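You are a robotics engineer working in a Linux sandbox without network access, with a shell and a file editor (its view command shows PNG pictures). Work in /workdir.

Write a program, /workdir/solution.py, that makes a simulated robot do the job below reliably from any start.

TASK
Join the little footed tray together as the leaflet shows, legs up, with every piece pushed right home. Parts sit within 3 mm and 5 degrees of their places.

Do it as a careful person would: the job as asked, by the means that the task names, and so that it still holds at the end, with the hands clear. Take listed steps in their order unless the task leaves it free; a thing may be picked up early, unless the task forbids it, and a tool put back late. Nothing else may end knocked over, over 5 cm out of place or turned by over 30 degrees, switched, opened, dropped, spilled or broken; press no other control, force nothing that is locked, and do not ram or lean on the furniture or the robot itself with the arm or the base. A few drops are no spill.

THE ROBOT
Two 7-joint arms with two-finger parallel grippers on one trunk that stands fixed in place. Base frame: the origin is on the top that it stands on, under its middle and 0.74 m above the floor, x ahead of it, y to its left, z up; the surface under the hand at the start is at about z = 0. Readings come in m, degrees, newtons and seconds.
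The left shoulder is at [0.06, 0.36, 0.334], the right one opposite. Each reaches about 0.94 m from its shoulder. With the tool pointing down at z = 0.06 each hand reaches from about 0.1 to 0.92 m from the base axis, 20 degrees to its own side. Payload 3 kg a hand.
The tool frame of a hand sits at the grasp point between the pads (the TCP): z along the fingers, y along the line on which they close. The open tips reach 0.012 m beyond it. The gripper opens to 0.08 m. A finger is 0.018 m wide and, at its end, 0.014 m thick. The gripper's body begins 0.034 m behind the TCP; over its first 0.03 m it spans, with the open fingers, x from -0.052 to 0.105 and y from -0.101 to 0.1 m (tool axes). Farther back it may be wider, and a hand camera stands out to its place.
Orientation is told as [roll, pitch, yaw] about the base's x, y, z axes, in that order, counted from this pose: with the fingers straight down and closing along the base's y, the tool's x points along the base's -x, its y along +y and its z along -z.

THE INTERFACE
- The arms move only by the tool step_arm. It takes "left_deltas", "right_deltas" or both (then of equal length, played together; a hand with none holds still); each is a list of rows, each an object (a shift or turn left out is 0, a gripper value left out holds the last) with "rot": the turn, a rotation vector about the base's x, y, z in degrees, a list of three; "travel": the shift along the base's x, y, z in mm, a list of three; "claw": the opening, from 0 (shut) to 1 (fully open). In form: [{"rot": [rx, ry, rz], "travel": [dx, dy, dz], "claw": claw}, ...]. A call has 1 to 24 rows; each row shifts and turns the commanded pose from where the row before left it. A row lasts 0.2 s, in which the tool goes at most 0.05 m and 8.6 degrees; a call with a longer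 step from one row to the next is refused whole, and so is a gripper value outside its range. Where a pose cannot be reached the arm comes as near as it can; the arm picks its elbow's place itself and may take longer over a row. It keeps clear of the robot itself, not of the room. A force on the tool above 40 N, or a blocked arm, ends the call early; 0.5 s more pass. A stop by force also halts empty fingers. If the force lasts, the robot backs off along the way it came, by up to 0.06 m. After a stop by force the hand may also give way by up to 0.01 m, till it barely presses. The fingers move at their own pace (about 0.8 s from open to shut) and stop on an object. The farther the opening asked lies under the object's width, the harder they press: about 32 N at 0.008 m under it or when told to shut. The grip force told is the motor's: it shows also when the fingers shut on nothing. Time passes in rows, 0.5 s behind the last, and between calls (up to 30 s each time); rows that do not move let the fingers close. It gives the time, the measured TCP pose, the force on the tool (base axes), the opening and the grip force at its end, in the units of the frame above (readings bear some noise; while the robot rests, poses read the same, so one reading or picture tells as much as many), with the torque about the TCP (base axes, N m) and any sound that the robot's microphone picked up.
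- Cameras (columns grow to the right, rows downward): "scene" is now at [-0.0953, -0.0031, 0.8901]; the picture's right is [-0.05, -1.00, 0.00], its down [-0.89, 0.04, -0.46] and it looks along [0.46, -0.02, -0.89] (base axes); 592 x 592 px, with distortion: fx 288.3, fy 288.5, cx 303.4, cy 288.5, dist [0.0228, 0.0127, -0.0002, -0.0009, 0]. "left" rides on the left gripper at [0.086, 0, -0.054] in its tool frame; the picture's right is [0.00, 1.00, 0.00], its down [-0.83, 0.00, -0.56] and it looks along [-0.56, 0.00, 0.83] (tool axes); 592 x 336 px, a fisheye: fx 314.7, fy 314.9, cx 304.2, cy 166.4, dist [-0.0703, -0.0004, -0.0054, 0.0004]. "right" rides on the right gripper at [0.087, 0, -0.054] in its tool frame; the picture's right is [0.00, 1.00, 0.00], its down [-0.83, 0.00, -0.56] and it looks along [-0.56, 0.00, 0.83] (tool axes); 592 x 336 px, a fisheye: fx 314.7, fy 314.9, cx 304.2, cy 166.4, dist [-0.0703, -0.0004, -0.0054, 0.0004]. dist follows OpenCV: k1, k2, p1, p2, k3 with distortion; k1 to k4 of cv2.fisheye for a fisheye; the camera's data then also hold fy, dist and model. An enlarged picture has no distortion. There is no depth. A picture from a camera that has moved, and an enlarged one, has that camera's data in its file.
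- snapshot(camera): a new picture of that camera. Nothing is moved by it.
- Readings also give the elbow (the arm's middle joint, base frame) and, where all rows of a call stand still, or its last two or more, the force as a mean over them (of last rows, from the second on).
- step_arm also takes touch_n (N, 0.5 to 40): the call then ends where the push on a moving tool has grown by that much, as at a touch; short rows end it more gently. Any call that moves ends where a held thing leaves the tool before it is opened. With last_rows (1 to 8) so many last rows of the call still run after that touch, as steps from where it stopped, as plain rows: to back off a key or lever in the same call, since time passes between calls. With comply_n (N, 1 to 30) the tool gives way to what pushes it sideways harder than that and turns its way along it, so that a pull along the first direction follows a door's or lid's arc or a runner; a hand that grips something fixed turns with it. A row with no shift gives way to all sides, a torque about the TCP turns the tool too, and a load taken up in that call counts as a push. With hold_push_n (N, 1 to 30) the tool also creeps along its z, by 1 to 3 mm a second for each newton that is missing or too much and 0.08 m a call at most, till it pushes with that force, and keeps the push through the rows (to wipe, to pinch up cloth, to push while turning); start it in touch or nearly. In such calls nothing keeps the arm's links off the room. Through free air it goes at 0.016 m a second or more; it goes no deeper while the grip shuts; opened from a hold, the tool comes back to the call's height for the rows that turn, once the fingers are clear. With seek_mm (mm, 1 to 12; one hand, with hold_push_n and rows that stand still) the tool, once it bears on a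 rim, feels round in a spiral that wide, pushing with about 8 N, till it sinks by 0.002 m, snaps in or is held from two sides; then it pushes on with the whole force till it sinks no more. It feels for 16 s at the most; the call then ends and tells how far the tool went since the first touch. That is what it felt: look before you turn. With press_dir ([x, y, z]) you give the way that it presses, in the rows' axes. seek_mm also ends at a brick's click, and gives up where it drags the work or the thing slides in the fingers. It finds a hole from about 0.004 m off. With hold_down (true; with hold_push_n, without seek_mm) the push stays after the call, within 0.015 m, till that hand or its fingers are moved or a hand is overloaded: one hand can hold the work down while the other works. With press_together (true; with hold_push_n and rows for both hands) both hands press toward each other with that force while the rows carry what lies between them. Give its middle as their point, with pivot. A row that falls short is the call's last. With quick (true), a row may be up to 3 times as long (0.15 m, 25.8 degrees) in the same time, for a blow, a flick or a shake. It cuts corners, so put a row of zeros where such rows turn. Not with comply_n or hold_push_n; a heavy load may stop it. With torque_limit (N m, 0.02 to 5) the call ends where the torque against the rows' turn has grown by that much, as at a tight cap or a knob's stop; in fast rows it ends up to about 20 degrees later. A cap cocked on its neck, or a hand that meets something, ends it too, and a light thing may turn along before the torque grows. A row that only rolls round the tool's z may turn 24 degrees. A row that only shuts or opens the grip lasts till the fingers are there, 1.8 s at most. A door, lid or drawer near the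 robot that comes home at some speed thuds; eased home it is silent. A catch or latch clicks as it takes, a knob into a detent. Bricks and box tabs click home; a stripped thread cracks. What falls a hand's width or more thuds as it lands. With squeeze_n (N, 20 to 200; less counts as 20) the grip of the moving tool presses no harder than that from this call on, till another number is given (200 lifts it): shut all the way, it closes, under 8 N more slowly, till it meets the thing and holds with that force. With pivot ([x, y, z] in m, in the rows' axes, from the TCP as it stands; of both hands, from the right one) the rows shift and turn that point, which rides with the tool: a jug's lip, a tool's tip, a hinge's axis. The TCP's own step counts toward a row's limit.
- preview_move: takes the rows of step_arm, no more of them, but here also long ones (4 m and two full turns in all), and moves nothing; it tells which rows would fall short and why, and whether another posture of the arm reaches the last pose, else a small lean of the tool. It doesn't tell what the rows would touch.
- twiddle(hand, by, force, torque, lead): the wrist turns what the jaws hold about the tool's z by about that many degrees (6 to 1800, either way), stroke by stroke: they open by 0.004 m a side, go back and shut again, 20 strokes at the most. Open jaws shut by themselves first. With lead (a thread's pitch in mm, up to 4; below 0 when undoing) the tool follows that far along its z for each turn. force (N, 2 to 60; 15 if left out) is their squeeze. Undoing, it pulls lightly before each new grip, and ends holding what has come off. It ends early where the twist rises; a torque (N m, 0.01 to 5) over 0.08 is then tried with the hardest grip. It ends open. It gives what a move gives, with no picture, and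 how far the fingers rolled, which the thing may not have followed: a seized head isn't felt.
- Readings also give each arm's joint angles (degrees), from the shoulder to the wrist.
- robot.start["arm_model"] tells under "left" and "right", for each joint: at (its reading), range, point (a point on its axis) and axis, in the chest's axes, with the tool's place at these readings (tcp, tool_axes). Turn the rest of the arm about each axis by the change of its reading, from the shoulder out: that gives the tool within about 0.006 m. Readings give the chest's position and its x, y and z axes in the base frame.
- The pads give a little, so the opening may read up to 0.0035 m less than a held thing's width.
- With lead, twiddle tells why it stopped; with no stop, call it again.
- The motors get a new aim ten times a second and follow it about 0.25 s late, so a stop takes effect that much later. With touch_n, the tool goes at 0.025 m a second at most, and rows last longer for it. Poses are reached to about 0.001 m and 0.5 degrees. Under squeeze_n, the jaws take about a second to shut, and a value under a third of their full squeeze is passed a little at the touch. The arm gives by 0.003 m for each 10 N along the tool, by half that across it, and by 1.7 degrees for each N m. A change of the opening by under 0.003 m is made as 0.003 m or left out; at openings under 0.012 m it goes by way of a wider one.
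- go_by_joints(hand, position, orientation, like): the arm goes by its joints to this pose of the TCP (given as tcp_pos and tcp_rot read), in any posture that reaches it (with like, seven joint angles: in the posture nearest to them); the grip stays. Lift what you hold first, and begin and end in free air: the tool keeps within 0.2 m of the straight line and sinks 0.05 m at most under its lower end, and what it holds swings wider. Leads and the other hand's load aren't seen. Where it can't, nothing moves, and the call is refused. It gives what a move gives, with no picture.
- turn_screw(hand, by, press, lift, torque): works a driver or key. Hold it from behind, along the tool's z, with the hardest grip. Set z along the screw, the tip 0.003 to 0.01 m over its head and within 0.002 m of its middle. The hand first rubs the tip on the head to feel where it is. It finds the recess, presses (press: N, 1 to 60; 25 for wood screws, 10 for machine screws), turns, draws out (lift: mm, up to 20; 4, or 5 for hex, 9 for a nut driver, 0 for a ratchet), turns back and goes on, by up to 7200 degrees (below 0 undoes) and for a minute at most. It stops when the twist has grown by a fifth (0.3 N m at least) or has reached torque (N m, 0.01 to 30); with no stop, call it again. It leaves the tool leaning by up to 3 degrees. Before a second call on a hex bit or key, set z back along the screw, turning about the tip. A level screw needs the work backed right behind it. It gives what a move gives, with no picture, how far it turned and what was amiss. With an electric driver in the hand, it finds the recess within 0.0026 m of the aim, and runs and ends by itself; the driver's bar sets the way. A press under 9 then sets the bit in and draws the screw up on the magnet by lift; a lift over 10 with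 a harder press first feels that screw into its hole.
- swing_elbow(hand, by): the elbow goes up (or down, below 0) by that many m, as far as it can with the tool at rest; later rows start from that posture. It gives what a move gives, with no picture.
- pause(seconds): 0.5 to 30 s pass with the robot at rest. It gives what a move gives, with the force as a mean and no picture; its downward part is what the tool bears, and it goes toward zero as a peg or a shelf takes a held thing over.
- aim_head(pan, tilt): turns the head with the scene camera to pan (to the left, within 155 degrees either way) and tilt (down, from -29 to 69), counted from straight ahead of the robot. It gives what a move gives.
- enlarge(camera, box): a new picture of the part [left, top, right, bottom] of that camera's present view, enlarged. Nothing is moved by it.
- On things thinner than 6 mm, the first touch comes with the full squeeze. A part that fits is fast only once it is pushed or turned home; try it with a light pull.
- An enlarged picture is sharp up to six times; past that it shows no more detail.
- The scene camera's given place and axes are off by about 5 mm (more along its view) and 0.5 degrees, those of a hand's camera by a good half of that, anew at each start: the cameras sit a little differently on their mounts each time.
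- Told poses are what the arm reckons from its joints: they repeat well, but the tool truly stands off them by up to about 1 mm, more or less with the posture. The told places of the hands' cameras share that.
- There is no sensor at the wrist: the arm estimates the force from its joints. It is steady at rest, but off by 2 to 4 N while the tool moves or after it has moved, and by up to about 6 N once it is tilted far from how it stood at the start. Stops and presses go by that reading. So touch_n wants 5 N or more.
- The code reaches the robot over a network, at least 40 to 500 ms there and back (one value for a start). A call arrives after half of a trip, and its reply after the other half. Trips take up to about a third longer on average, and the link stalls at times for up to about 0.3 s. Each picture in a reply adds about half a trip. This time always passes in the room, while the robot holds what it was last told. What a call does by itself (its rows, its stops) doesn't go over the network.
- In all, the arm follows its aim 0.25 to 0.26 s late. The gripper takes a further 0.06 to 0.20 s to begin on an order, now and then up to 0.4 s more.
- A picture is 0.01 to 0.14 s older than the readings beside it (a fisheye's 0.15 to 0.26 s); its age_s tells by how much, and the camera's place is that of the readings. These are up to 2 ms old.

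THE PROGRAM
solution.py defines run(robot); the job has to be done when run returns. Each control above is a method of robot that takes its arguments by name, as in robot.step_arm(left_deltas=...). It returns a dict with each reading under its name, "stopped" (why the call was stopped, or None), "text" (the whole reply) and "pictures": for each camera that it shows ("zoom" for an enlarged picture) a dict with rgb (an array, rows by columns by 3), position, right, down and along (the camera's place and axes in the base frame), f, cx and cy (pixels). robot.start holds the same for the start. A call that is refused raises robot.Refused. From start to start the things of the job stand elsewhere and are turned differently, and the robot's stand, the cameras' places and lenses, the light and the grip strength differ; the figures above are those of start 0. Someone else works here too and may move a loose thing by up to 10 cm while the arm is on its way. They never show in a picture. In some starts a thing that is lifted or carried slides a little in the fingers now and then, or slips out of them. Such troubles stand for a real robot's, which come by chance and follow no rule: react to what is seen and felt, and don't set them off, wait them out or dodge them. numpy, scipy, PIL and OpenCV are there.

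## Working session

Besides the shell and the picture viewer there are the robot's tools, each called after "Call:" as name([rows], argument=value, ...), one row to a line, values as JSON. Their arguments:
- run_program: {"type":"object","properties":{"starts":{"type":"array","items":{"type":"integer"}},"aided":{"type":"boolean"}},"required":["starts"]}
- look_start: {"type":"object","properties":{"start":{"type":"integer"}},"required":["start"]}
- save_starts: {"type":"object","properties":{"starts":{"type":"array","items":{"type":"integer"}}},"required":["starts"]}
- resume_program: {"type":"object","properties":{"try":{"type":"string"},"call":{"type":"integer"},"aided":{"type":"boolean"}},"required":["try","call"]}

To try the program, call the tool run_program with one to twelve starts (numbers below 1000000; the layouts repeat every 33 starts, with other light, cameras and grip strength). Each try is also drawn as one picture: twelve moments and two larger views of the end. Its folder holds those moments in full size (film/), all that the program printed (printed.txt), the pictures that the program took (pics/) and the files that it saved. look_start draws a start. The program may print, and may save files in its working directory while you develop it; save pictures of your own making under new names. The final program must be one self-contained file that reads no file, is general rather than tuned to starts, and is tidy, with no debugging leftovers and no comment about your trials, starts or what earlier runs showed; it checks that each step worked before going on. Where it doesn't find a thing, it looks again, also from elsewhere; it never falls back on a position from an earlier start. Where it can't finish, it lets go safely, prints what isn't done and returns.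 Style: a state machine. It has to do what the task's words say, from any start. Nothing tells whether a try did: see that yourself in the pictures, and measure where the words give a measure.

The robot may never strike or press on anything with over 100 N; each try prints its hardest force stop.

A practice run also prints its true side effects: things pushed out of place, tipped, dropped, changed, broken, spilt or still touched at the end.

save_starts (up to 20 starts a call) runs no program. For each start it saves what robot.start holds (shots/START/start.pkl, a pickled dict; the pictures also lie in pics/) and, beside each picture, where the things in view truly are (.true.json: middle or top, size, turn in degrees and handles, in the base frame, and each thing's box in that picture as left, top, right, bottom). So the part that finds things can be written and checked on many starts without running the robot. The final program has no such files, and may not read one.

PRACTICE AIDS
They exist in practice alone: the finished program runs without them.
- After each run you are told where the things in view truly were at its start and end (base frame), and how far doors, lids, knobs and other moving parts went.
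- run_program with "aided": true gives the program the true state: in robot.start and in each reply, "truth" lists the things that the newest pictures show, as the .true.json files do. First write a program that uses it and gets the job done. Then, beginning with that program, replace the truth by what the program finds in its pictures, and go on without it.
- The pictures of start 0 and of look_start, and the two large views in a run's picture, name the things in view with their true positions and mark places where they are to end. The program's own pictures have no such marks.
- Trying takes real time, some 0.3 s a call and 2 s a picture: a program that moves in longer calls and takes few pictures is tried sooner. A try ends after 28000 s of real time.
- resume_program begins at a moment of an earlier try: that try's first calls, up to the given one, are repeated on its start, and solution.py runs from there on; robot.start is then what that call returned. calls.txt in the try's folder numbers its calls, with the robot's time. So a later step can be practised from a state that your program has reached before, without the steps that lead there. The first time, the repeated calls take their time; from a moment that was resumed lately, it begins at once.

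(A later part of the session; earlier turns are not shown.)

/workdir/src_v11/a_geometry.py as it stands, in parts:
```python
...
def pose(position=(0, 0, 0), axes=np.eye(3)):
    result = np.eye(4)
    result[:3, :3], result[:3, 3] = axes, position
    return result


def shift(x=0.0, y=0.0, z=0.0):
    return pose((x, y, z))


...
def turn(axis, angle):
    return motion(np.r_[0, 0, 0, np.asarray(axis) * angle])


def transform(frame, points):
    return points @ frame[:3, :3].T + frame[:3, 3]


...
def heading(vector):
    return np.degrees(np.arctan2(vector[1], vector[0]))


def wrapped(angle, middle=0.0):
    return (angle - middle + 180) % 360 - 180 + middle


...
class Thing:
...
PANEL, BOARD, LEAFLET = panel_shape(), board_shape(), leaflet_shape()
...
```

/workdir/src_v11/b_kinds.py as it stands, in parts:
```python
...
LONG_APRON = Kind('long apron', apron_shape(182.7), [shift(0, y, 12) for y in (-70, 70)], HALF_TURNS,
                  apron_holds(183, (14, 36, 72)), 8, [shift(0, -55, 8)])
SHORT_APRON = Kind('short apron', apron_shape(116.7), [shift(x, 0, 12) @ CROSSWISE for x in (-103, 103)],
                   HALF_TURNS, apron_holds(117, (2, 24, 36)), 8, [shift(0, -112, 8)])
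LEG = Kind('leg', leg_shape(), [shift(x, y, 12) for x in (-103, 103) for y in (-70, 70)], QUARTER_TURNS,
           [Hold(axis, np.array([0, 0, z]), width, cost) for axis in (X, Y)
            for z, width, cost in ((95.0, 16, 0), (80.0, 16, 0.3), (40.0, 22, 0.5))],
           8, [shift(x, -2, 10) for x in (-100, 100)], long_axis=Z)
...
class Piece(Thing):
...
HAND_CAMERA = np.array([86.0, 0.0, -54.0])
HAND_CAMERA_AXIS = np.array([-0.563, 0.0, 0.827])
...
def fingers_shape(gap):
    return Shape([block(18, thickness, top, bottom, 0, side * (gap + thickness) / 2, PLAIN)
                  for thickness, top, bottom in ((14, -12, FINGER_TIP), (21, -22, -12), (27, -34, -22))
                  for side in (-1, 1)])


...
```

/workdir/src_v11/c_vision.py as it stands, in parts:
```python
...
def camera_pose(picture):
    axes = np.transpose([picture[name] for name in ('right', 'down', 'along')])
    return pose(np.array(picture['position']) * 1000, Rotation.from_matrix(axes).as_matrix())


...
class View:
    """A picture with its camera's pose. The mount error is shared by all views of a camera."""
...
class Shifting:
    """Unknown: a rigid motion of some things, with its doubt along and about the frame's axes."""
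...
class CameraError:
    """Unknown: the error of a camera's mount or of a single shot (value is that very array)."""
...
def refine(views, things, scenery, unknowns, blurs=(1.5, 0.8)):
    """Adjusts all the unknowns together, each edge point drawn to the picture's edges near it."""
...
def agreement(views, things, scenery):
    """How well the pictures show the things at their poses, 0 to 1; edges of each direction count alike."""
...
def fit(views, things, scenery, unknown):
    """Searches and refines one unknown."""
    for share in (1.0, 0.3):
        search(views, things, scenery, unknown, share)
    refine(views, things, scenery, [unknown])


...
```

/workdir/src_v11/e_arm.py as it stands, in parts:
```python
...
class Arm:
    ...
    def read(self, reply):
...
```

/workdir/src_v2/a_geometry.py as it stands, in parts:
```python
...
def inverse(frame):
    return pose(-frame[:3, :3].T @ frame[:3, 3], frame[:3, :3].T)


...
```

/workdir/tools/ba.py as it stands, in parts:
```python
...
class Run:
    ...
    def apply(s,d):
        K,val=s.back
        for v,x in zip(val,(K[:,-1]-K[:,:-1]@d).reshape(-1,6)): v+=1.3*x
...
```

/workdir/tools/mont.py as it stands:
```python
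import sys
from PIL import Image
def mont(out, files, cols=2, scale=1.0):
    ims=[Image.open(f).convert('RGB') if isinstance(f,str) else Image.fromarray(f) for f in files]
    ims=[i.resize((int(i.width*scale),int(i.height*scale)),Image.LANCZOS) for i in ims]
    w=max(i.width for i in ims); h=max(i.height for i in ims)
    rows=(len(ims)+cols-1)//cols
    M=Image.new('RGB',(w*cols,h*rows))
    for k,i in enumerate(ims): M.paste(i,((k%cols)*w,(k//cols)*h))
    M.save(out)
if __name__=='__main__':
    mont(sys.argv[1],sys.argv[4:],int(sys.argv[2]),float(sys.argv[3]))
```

View /tmp/m126.png

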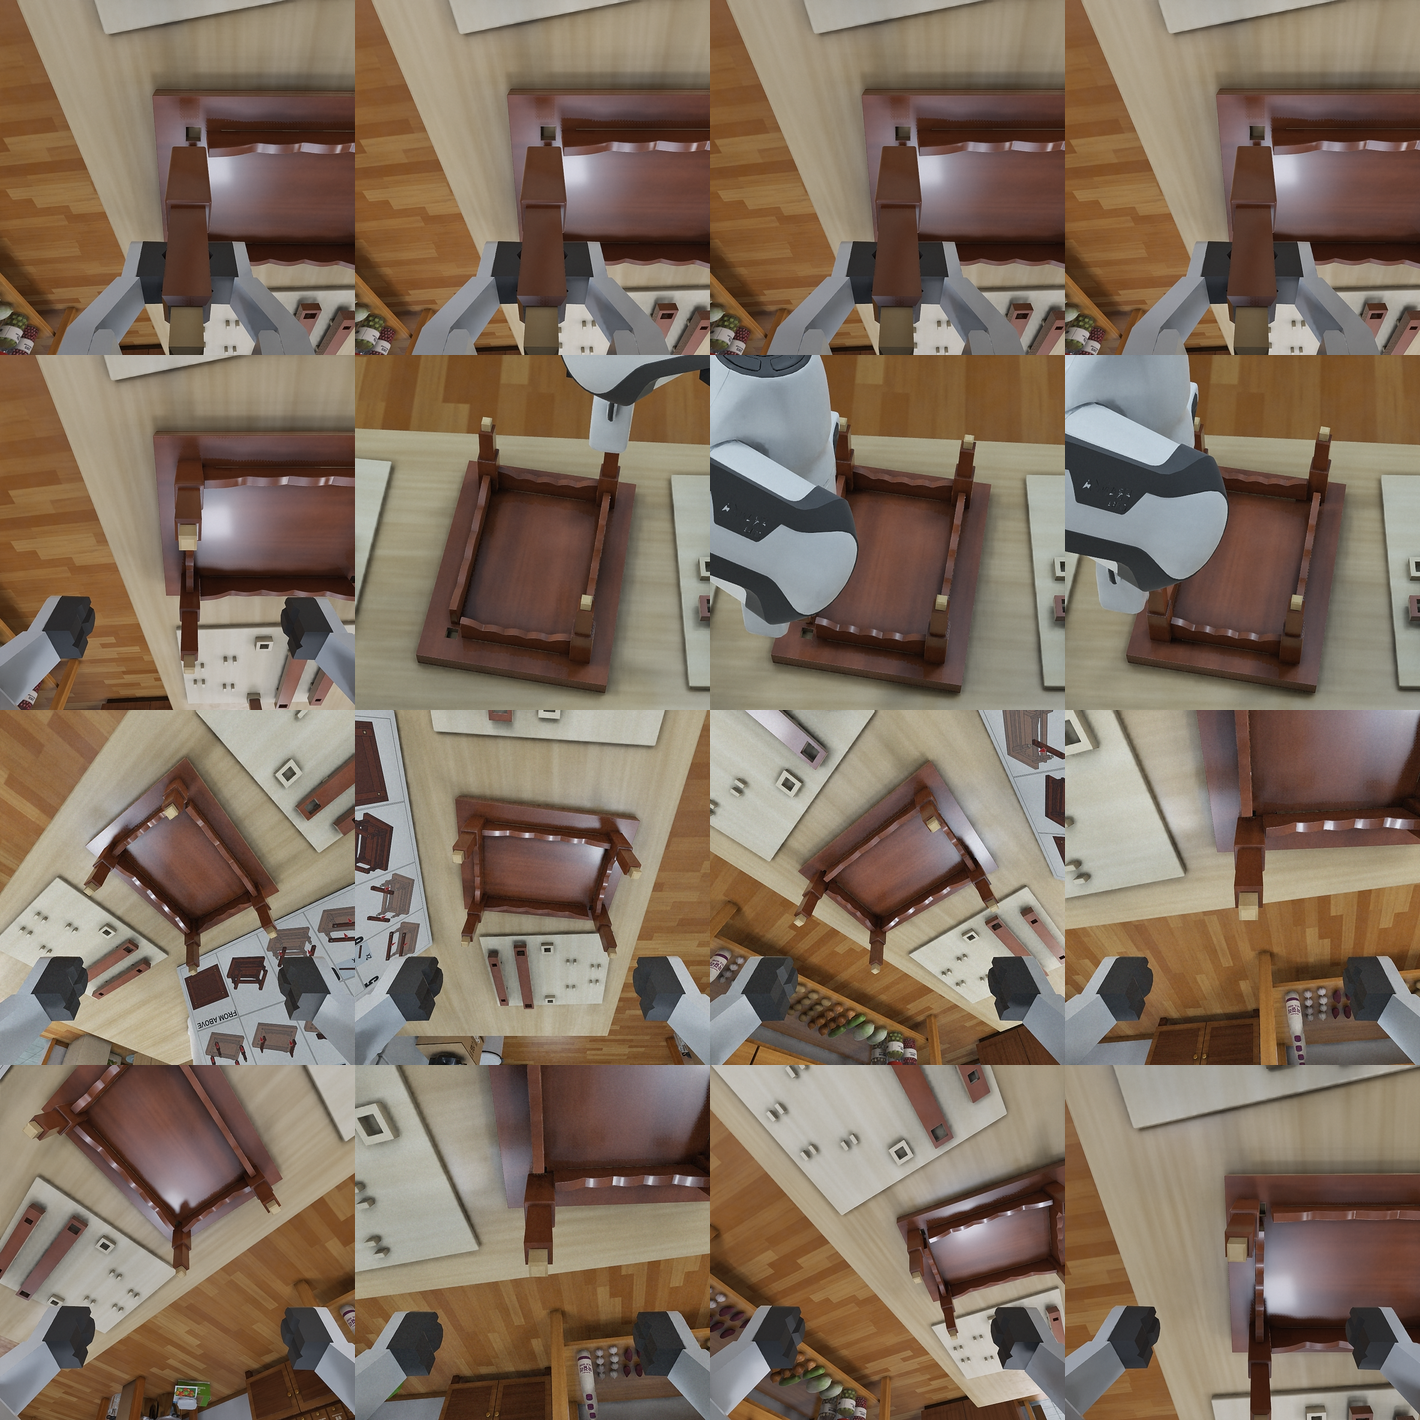

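```bash
cd /workdir && cat > t45.py <<'EOF'
import sys,os; exec(open('/workdir/tools/dv.py').read())
from PIL import Image
def view_of(run,f,gap=80):
    j=json.load(open(f)); j['rgb']=np.array(Image.open(f[:-5]+'.png').convert('RGB'))
    cam=camera_pose(j); a=HAND_CAMERA_AXIS
    local=pose(HAND_CAMERA,np.c_[Y,np.cross(a,Y),a])
    tool=cam@inverse(local)
    return View(j,np.zeros(6),[Thing('f',fingers_shape(gap),tool)]),tool
def measure(v,panel,legs,place):
    P=Thing('panel',PANEL,panel.copy())
    ap=[Piece(k,panel@w) for k in (LONG_APRON,SHORT_APRON) for w in k.places]
    L={n:Piece(LEG,panel@LEG.places[n]) for n in legs}
    tray=[P]+ap+list(L.values())
    fit([v],tray,tray,CameraError(v.shot_error,(6,6,5,.5,.5,.6)))
    leg=L[place]; long=ap[int(LEG.places[place][1,3]>0)]
    rot=pose(np.zeros(3),panel[:3,:3])
    un=[CameraError(v.shot_error,(6,6,5,.5,.5,.6))]+[Shifting([t],(.6,.6,.02,.02,.02,1.0 if t.kind is LEG else .1),shift(*t.middle)@rot) for t in tray[1:]]
    refine([v],tray,tray,un,(1.5,1.0,0.7))
    s=np.sign(LEG.places[place][:2,3])
    d=(inverse(panel)@leg.pose)[:2,3]-LEG.places[place][:2,3]
    da=(inverse(panel)@long.pose)[0,3]
    yaw=wrapped(heading((inverse(panel)@leg.pose)[:,0]))
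    return d[0]*s[0],d[1]*s[1],yaw,da*s[0],agreement([v],[leg],tray)
def release_views(run,panel):
    fs=sorted(glob.glob(f'/workdir/runs/{run}/pics/*_zoom.json'),key=lambda f:int(os.path.basename(f).split('_')[0]))
    legs=[]
    for f in fs:
        j=json.load(open(f))
        if not .232<j['position'][2]<.25 : continue
        v,tool=view_of(run,f)
        loc=transform(inverse(panel),transform(tool,65*Z)-15*Z)
        n=int(np.argmin([np.linalg.norm(w[:2,3]-loc[:2]) for w in LEG.places]))
        if np.linalg.norm(LEG.places[n][:2,3]-loc[:2])<12 and abs(loc[2]-107)<14 and n not in legs:
            legs.append(n); r=measure(v,panel,legs,n)
            view=wrapped(heading(v.pose[:3,2])-heading(panel[:,0]))
            print(run,os.path.basename(f)[:3],'at',(panel@LEG.places[n])[:2,3].round(),'view %4.0f'%view,'out x %+.2f y %+.2f yaw %+.1f apron %+.2f q %.2f'%r)
        if len(legs)==4: break
if __name__=='__main__':
    for run,x,y,yaw in [('050_start115',556,29,169),('050_start117',542,-35,-4),('050_start116',538,6,7),('050_start118',548,40,161),('050_start119',522,-59,14),('053_start126',492,26,173),('053_start121',521,25,-173),('053_start124',520,40,90),('053_start125',521,27,8),('053_start127',553,-65,8),('053_start128',471,28,80)]:
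        release_views(run,shift(x,y,0)@turn(Z,yaw)); print()
EOF
python t45.py; python - <<'EOF'
import json
for s in (14,17,18):
    t=json.load(open(__import__('glob').glob(f'/workdir/shots/{s}/pics/*scene.true.json')[0]))['things'][0]; print(s,t['name'],t['centre'],t['yaw'])
EOF
```

```text
050_start115 316 at [670.  78.] view   90 out x +0.37 y +0.10 yaw +0.1 apron +0.05 q 0.74
050_start115 347 at [442. -20.] view  -90 out x +0.30 y -0.12 yaw +0.0 apron -0.26 q 0.78
050_start115 374 at [644. -59.] view  -91 out x -0.14 y -0.09 yaw -0.5 apron -0.32 q 0.81

050_start117 279 at [650.  28.] view  -91 out x +0.20 y +0.38 yaw +0.2 apron +0.12 q 0.71
050_start117 310 at [434. -98.] view   90 out x -0.17 y -0.10 yaw -0.0 apron -0.51 q 0.82
050_start117 395 at [444.  42.] view  -90 out x +0.26 y +0.16 yaw -0.4 apron -0.05 q 0.66
050_start117 424 at [ 640. -112.] view   91 out x +0.08 y +0.04 yaw -0.1 apron +0.16 q 0.83

050_start116 263 at [632.  88.] view  -90 out x +0.09 y +0.04 yaw +0.0 apron -0.21 q 0.74
050_start116 294 at [649. -51.] view   91 out x +0.04 y +0.25 yaw -0.1 apron -0.16 q 0.86
050_start116 321 at [444. -76.] view   90 out x +0.03 y +0.34 yaw +0.0 apron -0.26 q 0.83
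050_start116 351 at [427.  63.] view  -90 out x -0.03 y +0.06 yaw +0.0 apron +0.13 q 0.76

050_start118 395 at [668.  73.] view   90 out x +0.19 y +0.10 yaw +0.2 apron -0.24 q 0.61
050_start118 425 at [428.   7.] view  -90 out x +0.30 y -0.01 yaw +0.1 apron -0.11 q 0.78

050_start119 269 at [ 439. -152.] view   90 out x -0.06 y +0.34 yaw -0.0 apron -0.16 q 0.78
050_start119 299 at [405. -16.] view  -90 out x +0.21 y -0.07 yaw -0.2 apron -0.11 q 0.79
050_start119 327 at [605.  34.] view  -90 out x +0.02 y +0.81 yaw +0.1 apron -0.24 q 0.81
050_start119 357 at [ 639. -102.] view   91 out x +0.28 y +0.10 yaw +0.1 apron -0.10 q 0.79

053_start126 281 at [381. -31.] view  -90 out x +0.26 y -0.15 yaw -0.0 apron -0.21 q 0.77
053_start126 322 at [603.  83.] view   89 out x +0.20 y +0.18 yaw +0.0 apron -0.37 q 0.78
053_start126 388 at [586. -56.] view  -91 out x +0.13 y -0.40 yaw -0.3 apron -0.07 q 0.80
053_start126 419 at [398. 108.] view   89 out x -0.35 y -0.06 yaw -0.4 apron -0.28 q 0.75

053_start121 260 at [632. -32.] view  -90 out x -0.05 y -0.05 yaw +0.1 apron -0.38 q 0.84
053_start121 291 at [410.  82.] view   90 out x -0.37 y -0.18 yaw -0.5 apron -0.30 q 0.72
053_start121 322 at [615. 107.] view   90 out x +0.03 y +0.64 yaw -0.1 apron -0.13 q 0.75
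053_start121 352 at [427. -57.] view  -90 out x -0.07 y -0.07 yaw +0.1 apron -0.31 q 0.82

053_start124 290 at [450. -63.] view    0 out x -0.32 y -0.07 yaw -0.1 apron +0.01 q 0.66
053_start124 320 at [450. 143.] view  179 out x +0.12 y -0.33 yaw -0.3 apron -0.06 q 0.71
053_start124 349 at [590. -63.] view   -1 out x -0.00 y -0.07 yaw -0.1 apron +0.11 q 0.69
053_start124 380 at [590. 143.] view  180 out x -0.14 y +0.37 yaw -0.1 apron +0.08 q 0.72

053_start125 257 at [633. -28.] view   90 out x +0.19 y -0.02 yaw +0.3 apron -0.21 q 0.81
053_start125 288 at [409.  82.] view  -90 out x -0.41 y -0.31 yaw -0.3 apron -0.54 q 0.75
053_start125 317 at [429. -57.] view   90 out x +0.05 y -0.03 yaw +0.0 apron -0.21 q 0.78
053_start125 347 at [613. 111.] view  -90 out x -0.04 y -0.02 yaw +0.2 apron -0.36 q 0.81

053_start127 390 at [441. -10.] view  -90 out x -0.20 y -0.14 yaw +0.0 apron -0.44 q 0.71
053_start127 432 at [ 665. -120.] view   90 out x -0.02 y -0.08 yaw -0.1 apron -0.12 q 0.84
053_start127 462 at [645.  19.] view  -91 out x +0.42 y +0.19 yaw -0.1 apron +0.17 q 0.74
053_start127 493 at [ 461. -149.] view   90 out x -0.20 y +0.06 yaw +0.2 apron -0.41 q 0.83

053_start128 277 at [558. 117.] view  179 out x -0.14 y -0.12 yaw -0.1 apron -0.24 q 0.64
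053_start128 307 at [384. -61.] view   -0 out x -0.41 y -0.14 yaw -0.0 apron -0.64 q 0.74
053_start128 337 at [420. 142.] view  179 out x +0.04 y -0.30 yaw -0.7 apron -0.09 q 0.65
053_start128 366 at [522. -86.] view   -1 out x -0.45 y -0.07 yaw -0.2 apron -0.19 q 0.76

14 footed tray panel [0.523, 0.077, 0.01] -41.0
17 footed tray panel [0.538, 0.006, 0.01] 7.0
18 footed tray panel [0.542, -0.035, 0.01] -4.0
```

```bash
cd /workdir && cat > t46.py <<'EOF'
exec(open('/workdir/t45.py').read().split("if __name__")[0])
for run,x,y,yaw in [('040_start146',523,77,-41),('029_start50',538,6,7),('024_start18',542,-35,-4)]:
    release_views(run,shift(x,y,0)@turn(Z,yaw)); print()
EOF
python t46.py; for r in 029_start50 024_start18; do echo == $r; grep -n "heard\|Setback\|^\[release\|height left" runs/$r/log.txt | sed -n 9,24p | cut -c1-170; done
```

```text
040_start146 350 at [491. 197.] view    0 out x -0.11 y -0.03 yaw +0.4 apron -0.21 q 0.66
040_start146 380 at [555. -43.] view    0 out x -0.33 y -0.03 yaw -0.2 apron -0.10 q 0.79
040_start146 407 at [647.  62.] view    0 out x +0.26 y -0.32 yaw +0.3 apron -0.19 q 0.80

029_start50 356 at [649. -51.] view   90 out x +0.07 y -0.23 yaw +0.2 apron -0.19 q 0.85
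029_start50 431 at [632.  88.] view  -90 out x +0.23 y -0.36 yaw +0.1 apron -0.04 q 0.76
029_start50 462 at [444. -76.] view   90 out x -0.23 y -0.11 yaw +0.2 apron -0.49 q 0.82

024_start18 219 at [650.  28.] view  -90 out x -0.22 y +0.19 yaw +0.2 apron -0.37 q 0.76
024_start18 250 at [434. -98.] view   90 out x -0.21 y -0.24 yaw -0.0 apron -0.42 q 0.81
024_start18 280 at [444.  42.] view  -89 out x -0.26 y +0.10 yaw +0.1 apron +0.15 q 0.72
024_start18 310 at [ 640. -112.] view   90 out x +0.07 y -0.30 yaw -0.1 apron +0.12 q 0.84

== 029_start50
303:    r [ 667.4 -248.2  200.4] [-0.2 -0.1 95.1] F[-1.1  0.8  0.6] gap 0.0 j[-6 21 18] heard: thud | stopped in row 7 (right hand): the held thing left the tool; the com
304:Setback: the right arm was stopped: stopped in row 7 (right hand): the held thing left the tool; the commanded pose is now the measured one.
410:   height left 0.7
412:[release] t=486 cpu=54 
485:   height left -0.1
487:[release] t=564 cpu=59 
510:Setback: the left arm was stopped: test drop of a leg.
622:   height left -0.3
624:[release] t=681 cpu=73 
664:   height left -0.7
666:[release] t=726 cpu=74 
791:   height left -0.1
793:    r [426.7  63.  106.8] [   0.   -30.3 -172.8] F[-3.3 -2.2 10.7] gap 16.1 j[29 34 16] heard: thud
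794:[release] t=898 cpu=88 
804:Setback: a joined long apron is not where it was.
1028:   height left 0.5
== 024_start18
259:   height left 7.6
281:   height left 0.1
283:[release] t=297 cpu=22 
322:   height left 0.2
324:[release] t=340 cpu=23 
363:   height left -0.3
365:    l [443.7  41.4 106.3] [  0.2   0.1 -93.5] F[1.  2.5 9. ] gap 15.9 j[ 9 18 29] heard: thud
366:[release] t=380 cpu=24 
407:   height left 0.2
409:[release] t=424 cpu=28 
450:   height left 0.5
452:[release] t=473 cpu=31 
492:   height left 0.4
494:[release] t=520 cpu=32 
534:   height left 8.4
564:   height left 12.7
```

```bash
cd /workdir
cat > /tmp/cyc2.py <<'EOF'
import numpy as np, time
from scipy.spatial.transform import Rotation as Ro
PLAN=[(2.3,32)]*8+[(3.0,28)]*8+[(0,0)]*4
def run(R):
    t0=time.time(); rng=np.random.default_rng(2)
    c=np.array([522.,-59.]); yaw=14.04; Ry=Ro.from_euler('z',yaw,degrees=True)
    r=R.pause(seconds=0.5); st=dict(at=np.array(r['right_tcp_pos'])*1000,rot=Ro.from_euler('xyz',r['right_tcp_rot'],degrees=True))
    def go(pts,**k):
        rows=[]
        for p,q,claw,step in pts:
            if not isinstance(q,Ro): q=Ro.from_euler('z',q,degrees=True)
            d=np.array(p)-st['at']; w=(q*st['rot'].inv()).as_rotvec(degrees=True)
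            n=int(max(np.linalg.norm(d)/step,np.linalg.norm(w)/8))+1
            for i in range(n): rows.append(dict(travel=(d/n).tolist(),rot=(w/n).tolist(),claw=claw))
            st['at']=np.array(p,float); st['rot']=q
        for i in range(0,len(rows),24):
            r=R.step_arm(right_deltas=rows[i:i+24],**k)
            if r['stopped'] or 'heard' in r['text']: raise StopIteration(str(r['stopped'])+[l for l in r['text'].split('\n')+['heard'] if 'heard' in l][0])
        return r
    W=lambda x,y,z: Ry.apply([x,y,z])+[*c,0]
    O=0.42
    try:
        go([([*st['at'][:2],185],st['rot'],O,40)])
        for n,(ang,piv) in enumerate(PLAN):
            sx,sy=((1,-1),(1,1),(-1,1),(-1,-1))[n%4]; x,y=103*sx,70*sy
            hy=yaw+(90 if n//4%2==0 else 0)
            go([([*st['at'][:2],165],st['rot'],O,30),(W(x,y,165),hy,O,45),(W(x,y,165),hy,O,45),(W(x,y,107),hy,O,25),(W(x,y,107),hy,O,25),(W(x,y,107),hy,O,25)])
            go([(W(x,y,107),hy,0,25)]*2)
            b=rng.choice([-.8,.8])*sx
            go([(W(x,y,110),hy,0,5),(W(x+b,y,110),hy,0,5),(W(x+b,y,103),hy,0,2),(W(x+b,y,103),hy,0,2)])
            r=R.pause(seconds=0.5); p=np.array(r['right_tcp_pos'])*1000; q=Ro.from_euler('xyz',r['right_tcp_rot'],degrees=True)
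            go([(p,q,0,2)])
            T=Ro.from_rotvec(Ry.apply([0,sx*ang,0]),degrees=True); pv=p-[0,0,87-piv]
            p2=pv+T.apply(p-pv)+[0,0,0.5*(ang>0)]
            r=go([(p2,T*q,0,1.2),(p2,T*q,0,1.2)])
            got=(Ro.from_euler('xyz',r['right_tcp_rot'],degrees=True)*q.inv()).as_rotvec(degrees=True)
            print(n,ang,'bias',b*sx,'tilt',Ry.inv().apply(got).round(1),'F',Ry.inv().apply(r['right_force']).round(1))
            go([(p2,T*q,0.375,4)]*2)
            go([(W(x,y,187),hy,0.375,25),(W(x,y,187),hy,1,25),(W(x,y,187),hy,1,25)]); R.pause(seconds=0.5)
            R.enlarge(camera='right',box=[128,0,464,336])
        print('done %.0fs'%(time.time()-t0))
    except StopIteration as e:
        print('EVENT at visit',n,e)
EOF
cp /tmp/cyc2.py solution.py
```

```text
(no output)
```

Call:
resume_program(try="050_start119", call=314)

```text
start 119: the program ran to its end; ended at 850 s after 202 calls; force stops 0; side effects: none; picture: runs/054_start119/film.png
truly, at the start (base frame, m): footed tray panel middle [0.522, -0.059, 0.01], turned 14.0 degrees; square leg middle [0.536, -0.281, 0.07], turned 103.0 degrees; square leg middle [0.568, 0.156, 0.07], turned 94.0 degrees; square leg middle [0.582, -0.475, 0.07], turned 103.0 degrees; square leg middle [0.556, 0.356, 0.07], turned 94.0 degrees; long apron middle [0.611, -0.366, 0.028], turned 103.0 degrees; short apron middle [0.666, -0.353, 0.028], turned 103.0 degrees; long stretcher middle [0.504, -0.391, 0.022], turned 103.0 degrees; foot runner middle [0.458, -0.477, 0.021], turned -77.0 degrees; long apron middle [0.615, 0.259, 0.028], turned 94.0 degrees; short apron middle [0.672, 0.263, 0.028], turned 94.0 degrees; long stretcher middle [0.505, 0.252, 0.022], turned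 94.0 degrees; foot runner middle [0.467, 0.221, 0.02], turned 95.0 degrees; first footed tray board middle [0.557, -0.378, 0.009], turned 103.0 degrees; second footed tray board middle [0.56, 0.256, 0.009], turned 94.0 degrees
truly, at the end (base frame, m): footed tray panel middle [0.523, -0.058, 0.01], turned 14.0 degrees; square leg middle [0.44, -0.151, 0.072], turned 104.0 degrees; square leg middle [0.406, -0.015, 0.072], turned 104.0 degrees; square leg middle [0.64, -0.1, 0.072], turned -166.0 degrees; square leg middle [0.606, 0.035, 0.072], turned 104.0 degrees; long apron middle [0.541, -0.125, 0.032], turned 14.0 degrees; short apron middle [0.423, -0.083, 0.032], turned 104.0 degrees; long stretcher middle [0.504, -0.391, 0.022], turned 103.0 degrees; foot runner middle [0.458, -0.477, 0.021], turned -77.0 degrees; long apron middle [0.507, 0.01, 0.032], turned 14.0 degrees; short apron middle [0.623, -0.032, 0.032], turned 104.0 degrees; long stretcher middle [0.505, 0.252, 0.022], turned 94.0 degrees; foot runner middle [0.467, 0.221, 0.019], turned 95.0 degrees; footed tray leaflet middle [0.22, 0.027, 0.133], turned 99.0 degrees; first footed tray board middle [0.557, -0.378, 0.009], turned 103.0 degrees
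0 2.3 bias 0.8 tilt [-0.   2.3 -0. ] F [ 1.2 -1.3 -0.2]
1 2.3 bias -0.8 tilt [-0.2  1.9 -0. ] F [ 2.  -0.9  0.2]
2 2.3 bias -0.8 tilt [-0.  -1.9  0. ] F [-2.7  1.4  2.3]
3 2.3 bias -0.8 tilt [-0.1 -1.8  0. ] F [-4.  -0.7  0.9]
4 2.3 bias -0.8 tilt [-0.2  2.2 -0.1] F [ 0.2 -4.   0.9]
5 2.3 bias 0.8 tilt [-0.1  2.4  0. ] F [-1.8 -1.6  2.2]
6 2.3 bias -0.8 tilt [-0.1 -1.7 -0. ] F [-1.8 -2.6  5.4]
7 2.3 bias -0.8 tilt [-0.1 -1.5 -0. ] F [-1.7 -2.4  6. ]
8 3.0 bias -0.8 tilt [-0.4  3.  -0. ] F [ 1.  -2.6  4.1]
9 3.0 bias 0.8 tilt [-0.4  3.2 -0. ] F [-2.5 -3.6  5.6]
10 3.0 bias 0.8 tilt [-0.4 -2.3  0. ] F [-1.5 -4.8 11. ]
11 3.0 bias 0.8 tilt [-0.4 -2.2  0. ] F [-3.1 -2.4 10.8]
12 3.0 bias 0.8 tilt [-0.2  3.  -0.1] F [-0.1 -3.2  5.9]
13 3.0 bias -0.8 tilt [-0.2  2.9  0. ] F [-3.  -4.5  9.1]
14 3.0 bias 0.8 tilt [-0.3 -2.3  0.2] F [-3.8 -3.  11.3]
15 3.0 bias -0.8 tilt [-0.5 -2.2 -0. ] F [-1.5 -4.  11.4]
16 0 bias 0.8 tilt [-0.2  0.5 -0. ] F [-7.  -3.3 12.8]
17 0 bias -0.8 tilt [-0.3  0.5 -0. ] F [-5.6 -2.5 10.9]
18 0 bias -0.8 tilt [-0.4  0.2 -0. ] F [-5.1 -5.  15.3]
19 0 bias 0.8 tilt [-0.3  0.4 -0. ] F [-3.9 -3.6 15.3]
done 422s
```

```bash
cd /workdir && ls && cat t45.py && ls runs/054_start119 runs/054_start119/pics | head -60
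```

```text
build.sh
cases
collect.py
exp.py
gb.sh
m1.py
m2.py
m3.py
m4.py
m5.py
m6.py
m7.py
pics
runs
shots
solution.py
src
src_v1
src_v10
src_v11
src_v2
src_v3
src_v4
src_v5
src_v6
src_v7
src_v8
src_v9
start0
t1.py
t10.py
t11.py
t12.py
t13.py
t14.py
t15.py
t16.py
t17.py
t18.py
t19.py
t2.py
t20.py
t21.py
t22.py
t23.py
t3.py
t30.py
t31.py
t32.py
t33.py
t34.py
t35.py
t36.py
t37.py
t38.py
t39.py
t4.py
t40.py
t41.py
t42.py
t43.py
t44.py
t45.py
t46.py
t5.py
t6.py
t7.py
t8.py
t9.py
tools
view
import sys,os; exec(open('/workdir/tools/dv.py').read())
from PIL import Image
def view_of(run,f,gap=80):
    j=json.load(open(f)); j['rgb']=np.array(Image.open(f[:-5]+'.png').convert('RGB'))
    cam=camera_pose(j); a=HAND_CAMERA_AXIS
    local=pose(HAND_CAMERA,np.c_[Y,np.cross(a,Y),a])
    tool=cam@inverse(local)
    return View(j,np.zeros(6),[Thing('f',fingers_shape(gap),tool)]),tool
def measure(v,panel,legs,place):
    P=Thing('panel',PANEL,panel.copy())
    ap=[Piece(k,panel@w) for k in (LONG_APRON,SHORT_APRON) for w in k.places]
    L={n:Piece(LEG,panel@LEG.places[n]) for n in legs}
    tray=[P]+ap+list(L.values())
    fit([v],tray,tray,CameraError(v.shot_error,(6,6,5,.5,.5,.6)))
    leg=L[place]; long=ap[int(LEG.places[place][1,3]>0)]
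    rot=pose(np.zeros(3),panel[:3,:3])
    un=[CameraError(v.shot_error,(6,6,5,.5,.5,.6))]+[Shifting([t],(.6,.6,.02,.02,.02,1.0 if t.kind is LEG else .1),shift(*t.middle)@rot) for t in tray[1:]]
    refine([v],tray,tray,un,(1.5,1.0,0.7))
    s=np.sign(LEG.places[place][:2,3])
    d=(inverse(panel)@leg.pose)[:2,3]-LEG.places[place][:2,3]
    da=(inverse(panel)@long.pose)[0,3]
    yaw=wrapped(heading((inverse(panel)@leg.pose)[:,0]))
    return d[0]*s[0],d[1]*s[1],yaw,da*s[0],agreement([v],[leg],tray)
def release_views(run,panel):
    fs=sorted(glob.glob(f'/workdir/runs/{run}/pics/*_zoom.json'),key=lambda f:int(os.path.basename(f).split('_')[0]))
    legs=[]
    for f in fs:
        j=json.load(open(f))
        if not .232<j['position'][2]<.25 : continue
        v,tool=view_of(run,f)
        loc=transform(inverse(panel),transform(tool,65*Z)-15*Z)
        n=int(np.argmin([np.linalg.norm(w[:2,3]-loc[:2]) for w in LEG.places]))
        if np.linalg.norm(LEG.places[n][:2,3]-loc[:2])<12 and abs(loc[2]-107)<14 and n not in legs:
            legs.append(n); r=measure(v,panel,legs,n)
            view=wrapped(heading(v.pose[:3,2])-heading(panel[:,0]))
            print(run,os.path.basename(f)[:3],'at',(panel@LEG.places[n])[:2,3].round(),'view %4.0f'%view,'out x %+.2f y %+.2f yaw %+.1f apron %+.2f q %.2f'%r)
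        if len(legs)==4: break
if __name__=='__main__':
    for run,x,y,yaw in [('050_start115',556,29,169),('050_start117',542,-35,-4),('050_start116',538,6,7),('050_start118',548,40,161),('050_start119',522,-59,14),('053_start126',492,26,173),('053_start121',521,25,-173),('053_start124',520,40,90),('053_start125',521,27,8),('053_start127',553,-65,8),('053_start128',471,28,80)]:
        release_views(run,shift(x,y,0)@turn(Z,yaw)); print()
runs/054_start119:
calls.txt
film
film.png
pics
printed.txt
solution.py

runs/054_start119/pics:
370_zoom.json
370_zoom.png
381_zoom.json
381_zoom.png
391_zoom.json
391_zoom.png
402_zoom.json
402_zoom.png
412_zoom.json
412_zoom.png
423_zoom.json
423_zoom.png
433_zoom.json
433_zoom.png
443_zoom.json
443_zoom.png
454_zoom.json
454_zoom.png
464_zoom.json
464_zoom.png
475_zoom.json
475_zoom.png
485_zoom.json
485_zoom.png
496_zoom.json
496_zoom.png
506_zoom.json
506_zoom.png
516_zoom.json
516_zoom.png
527_zoom.json
527_zoom.png
537_zoom.json
537_zoom.png
547_zoom.json
547_zoom.png
558_zoom.json
558_zoom.png
568_zoom.json
568_zoom.png
```

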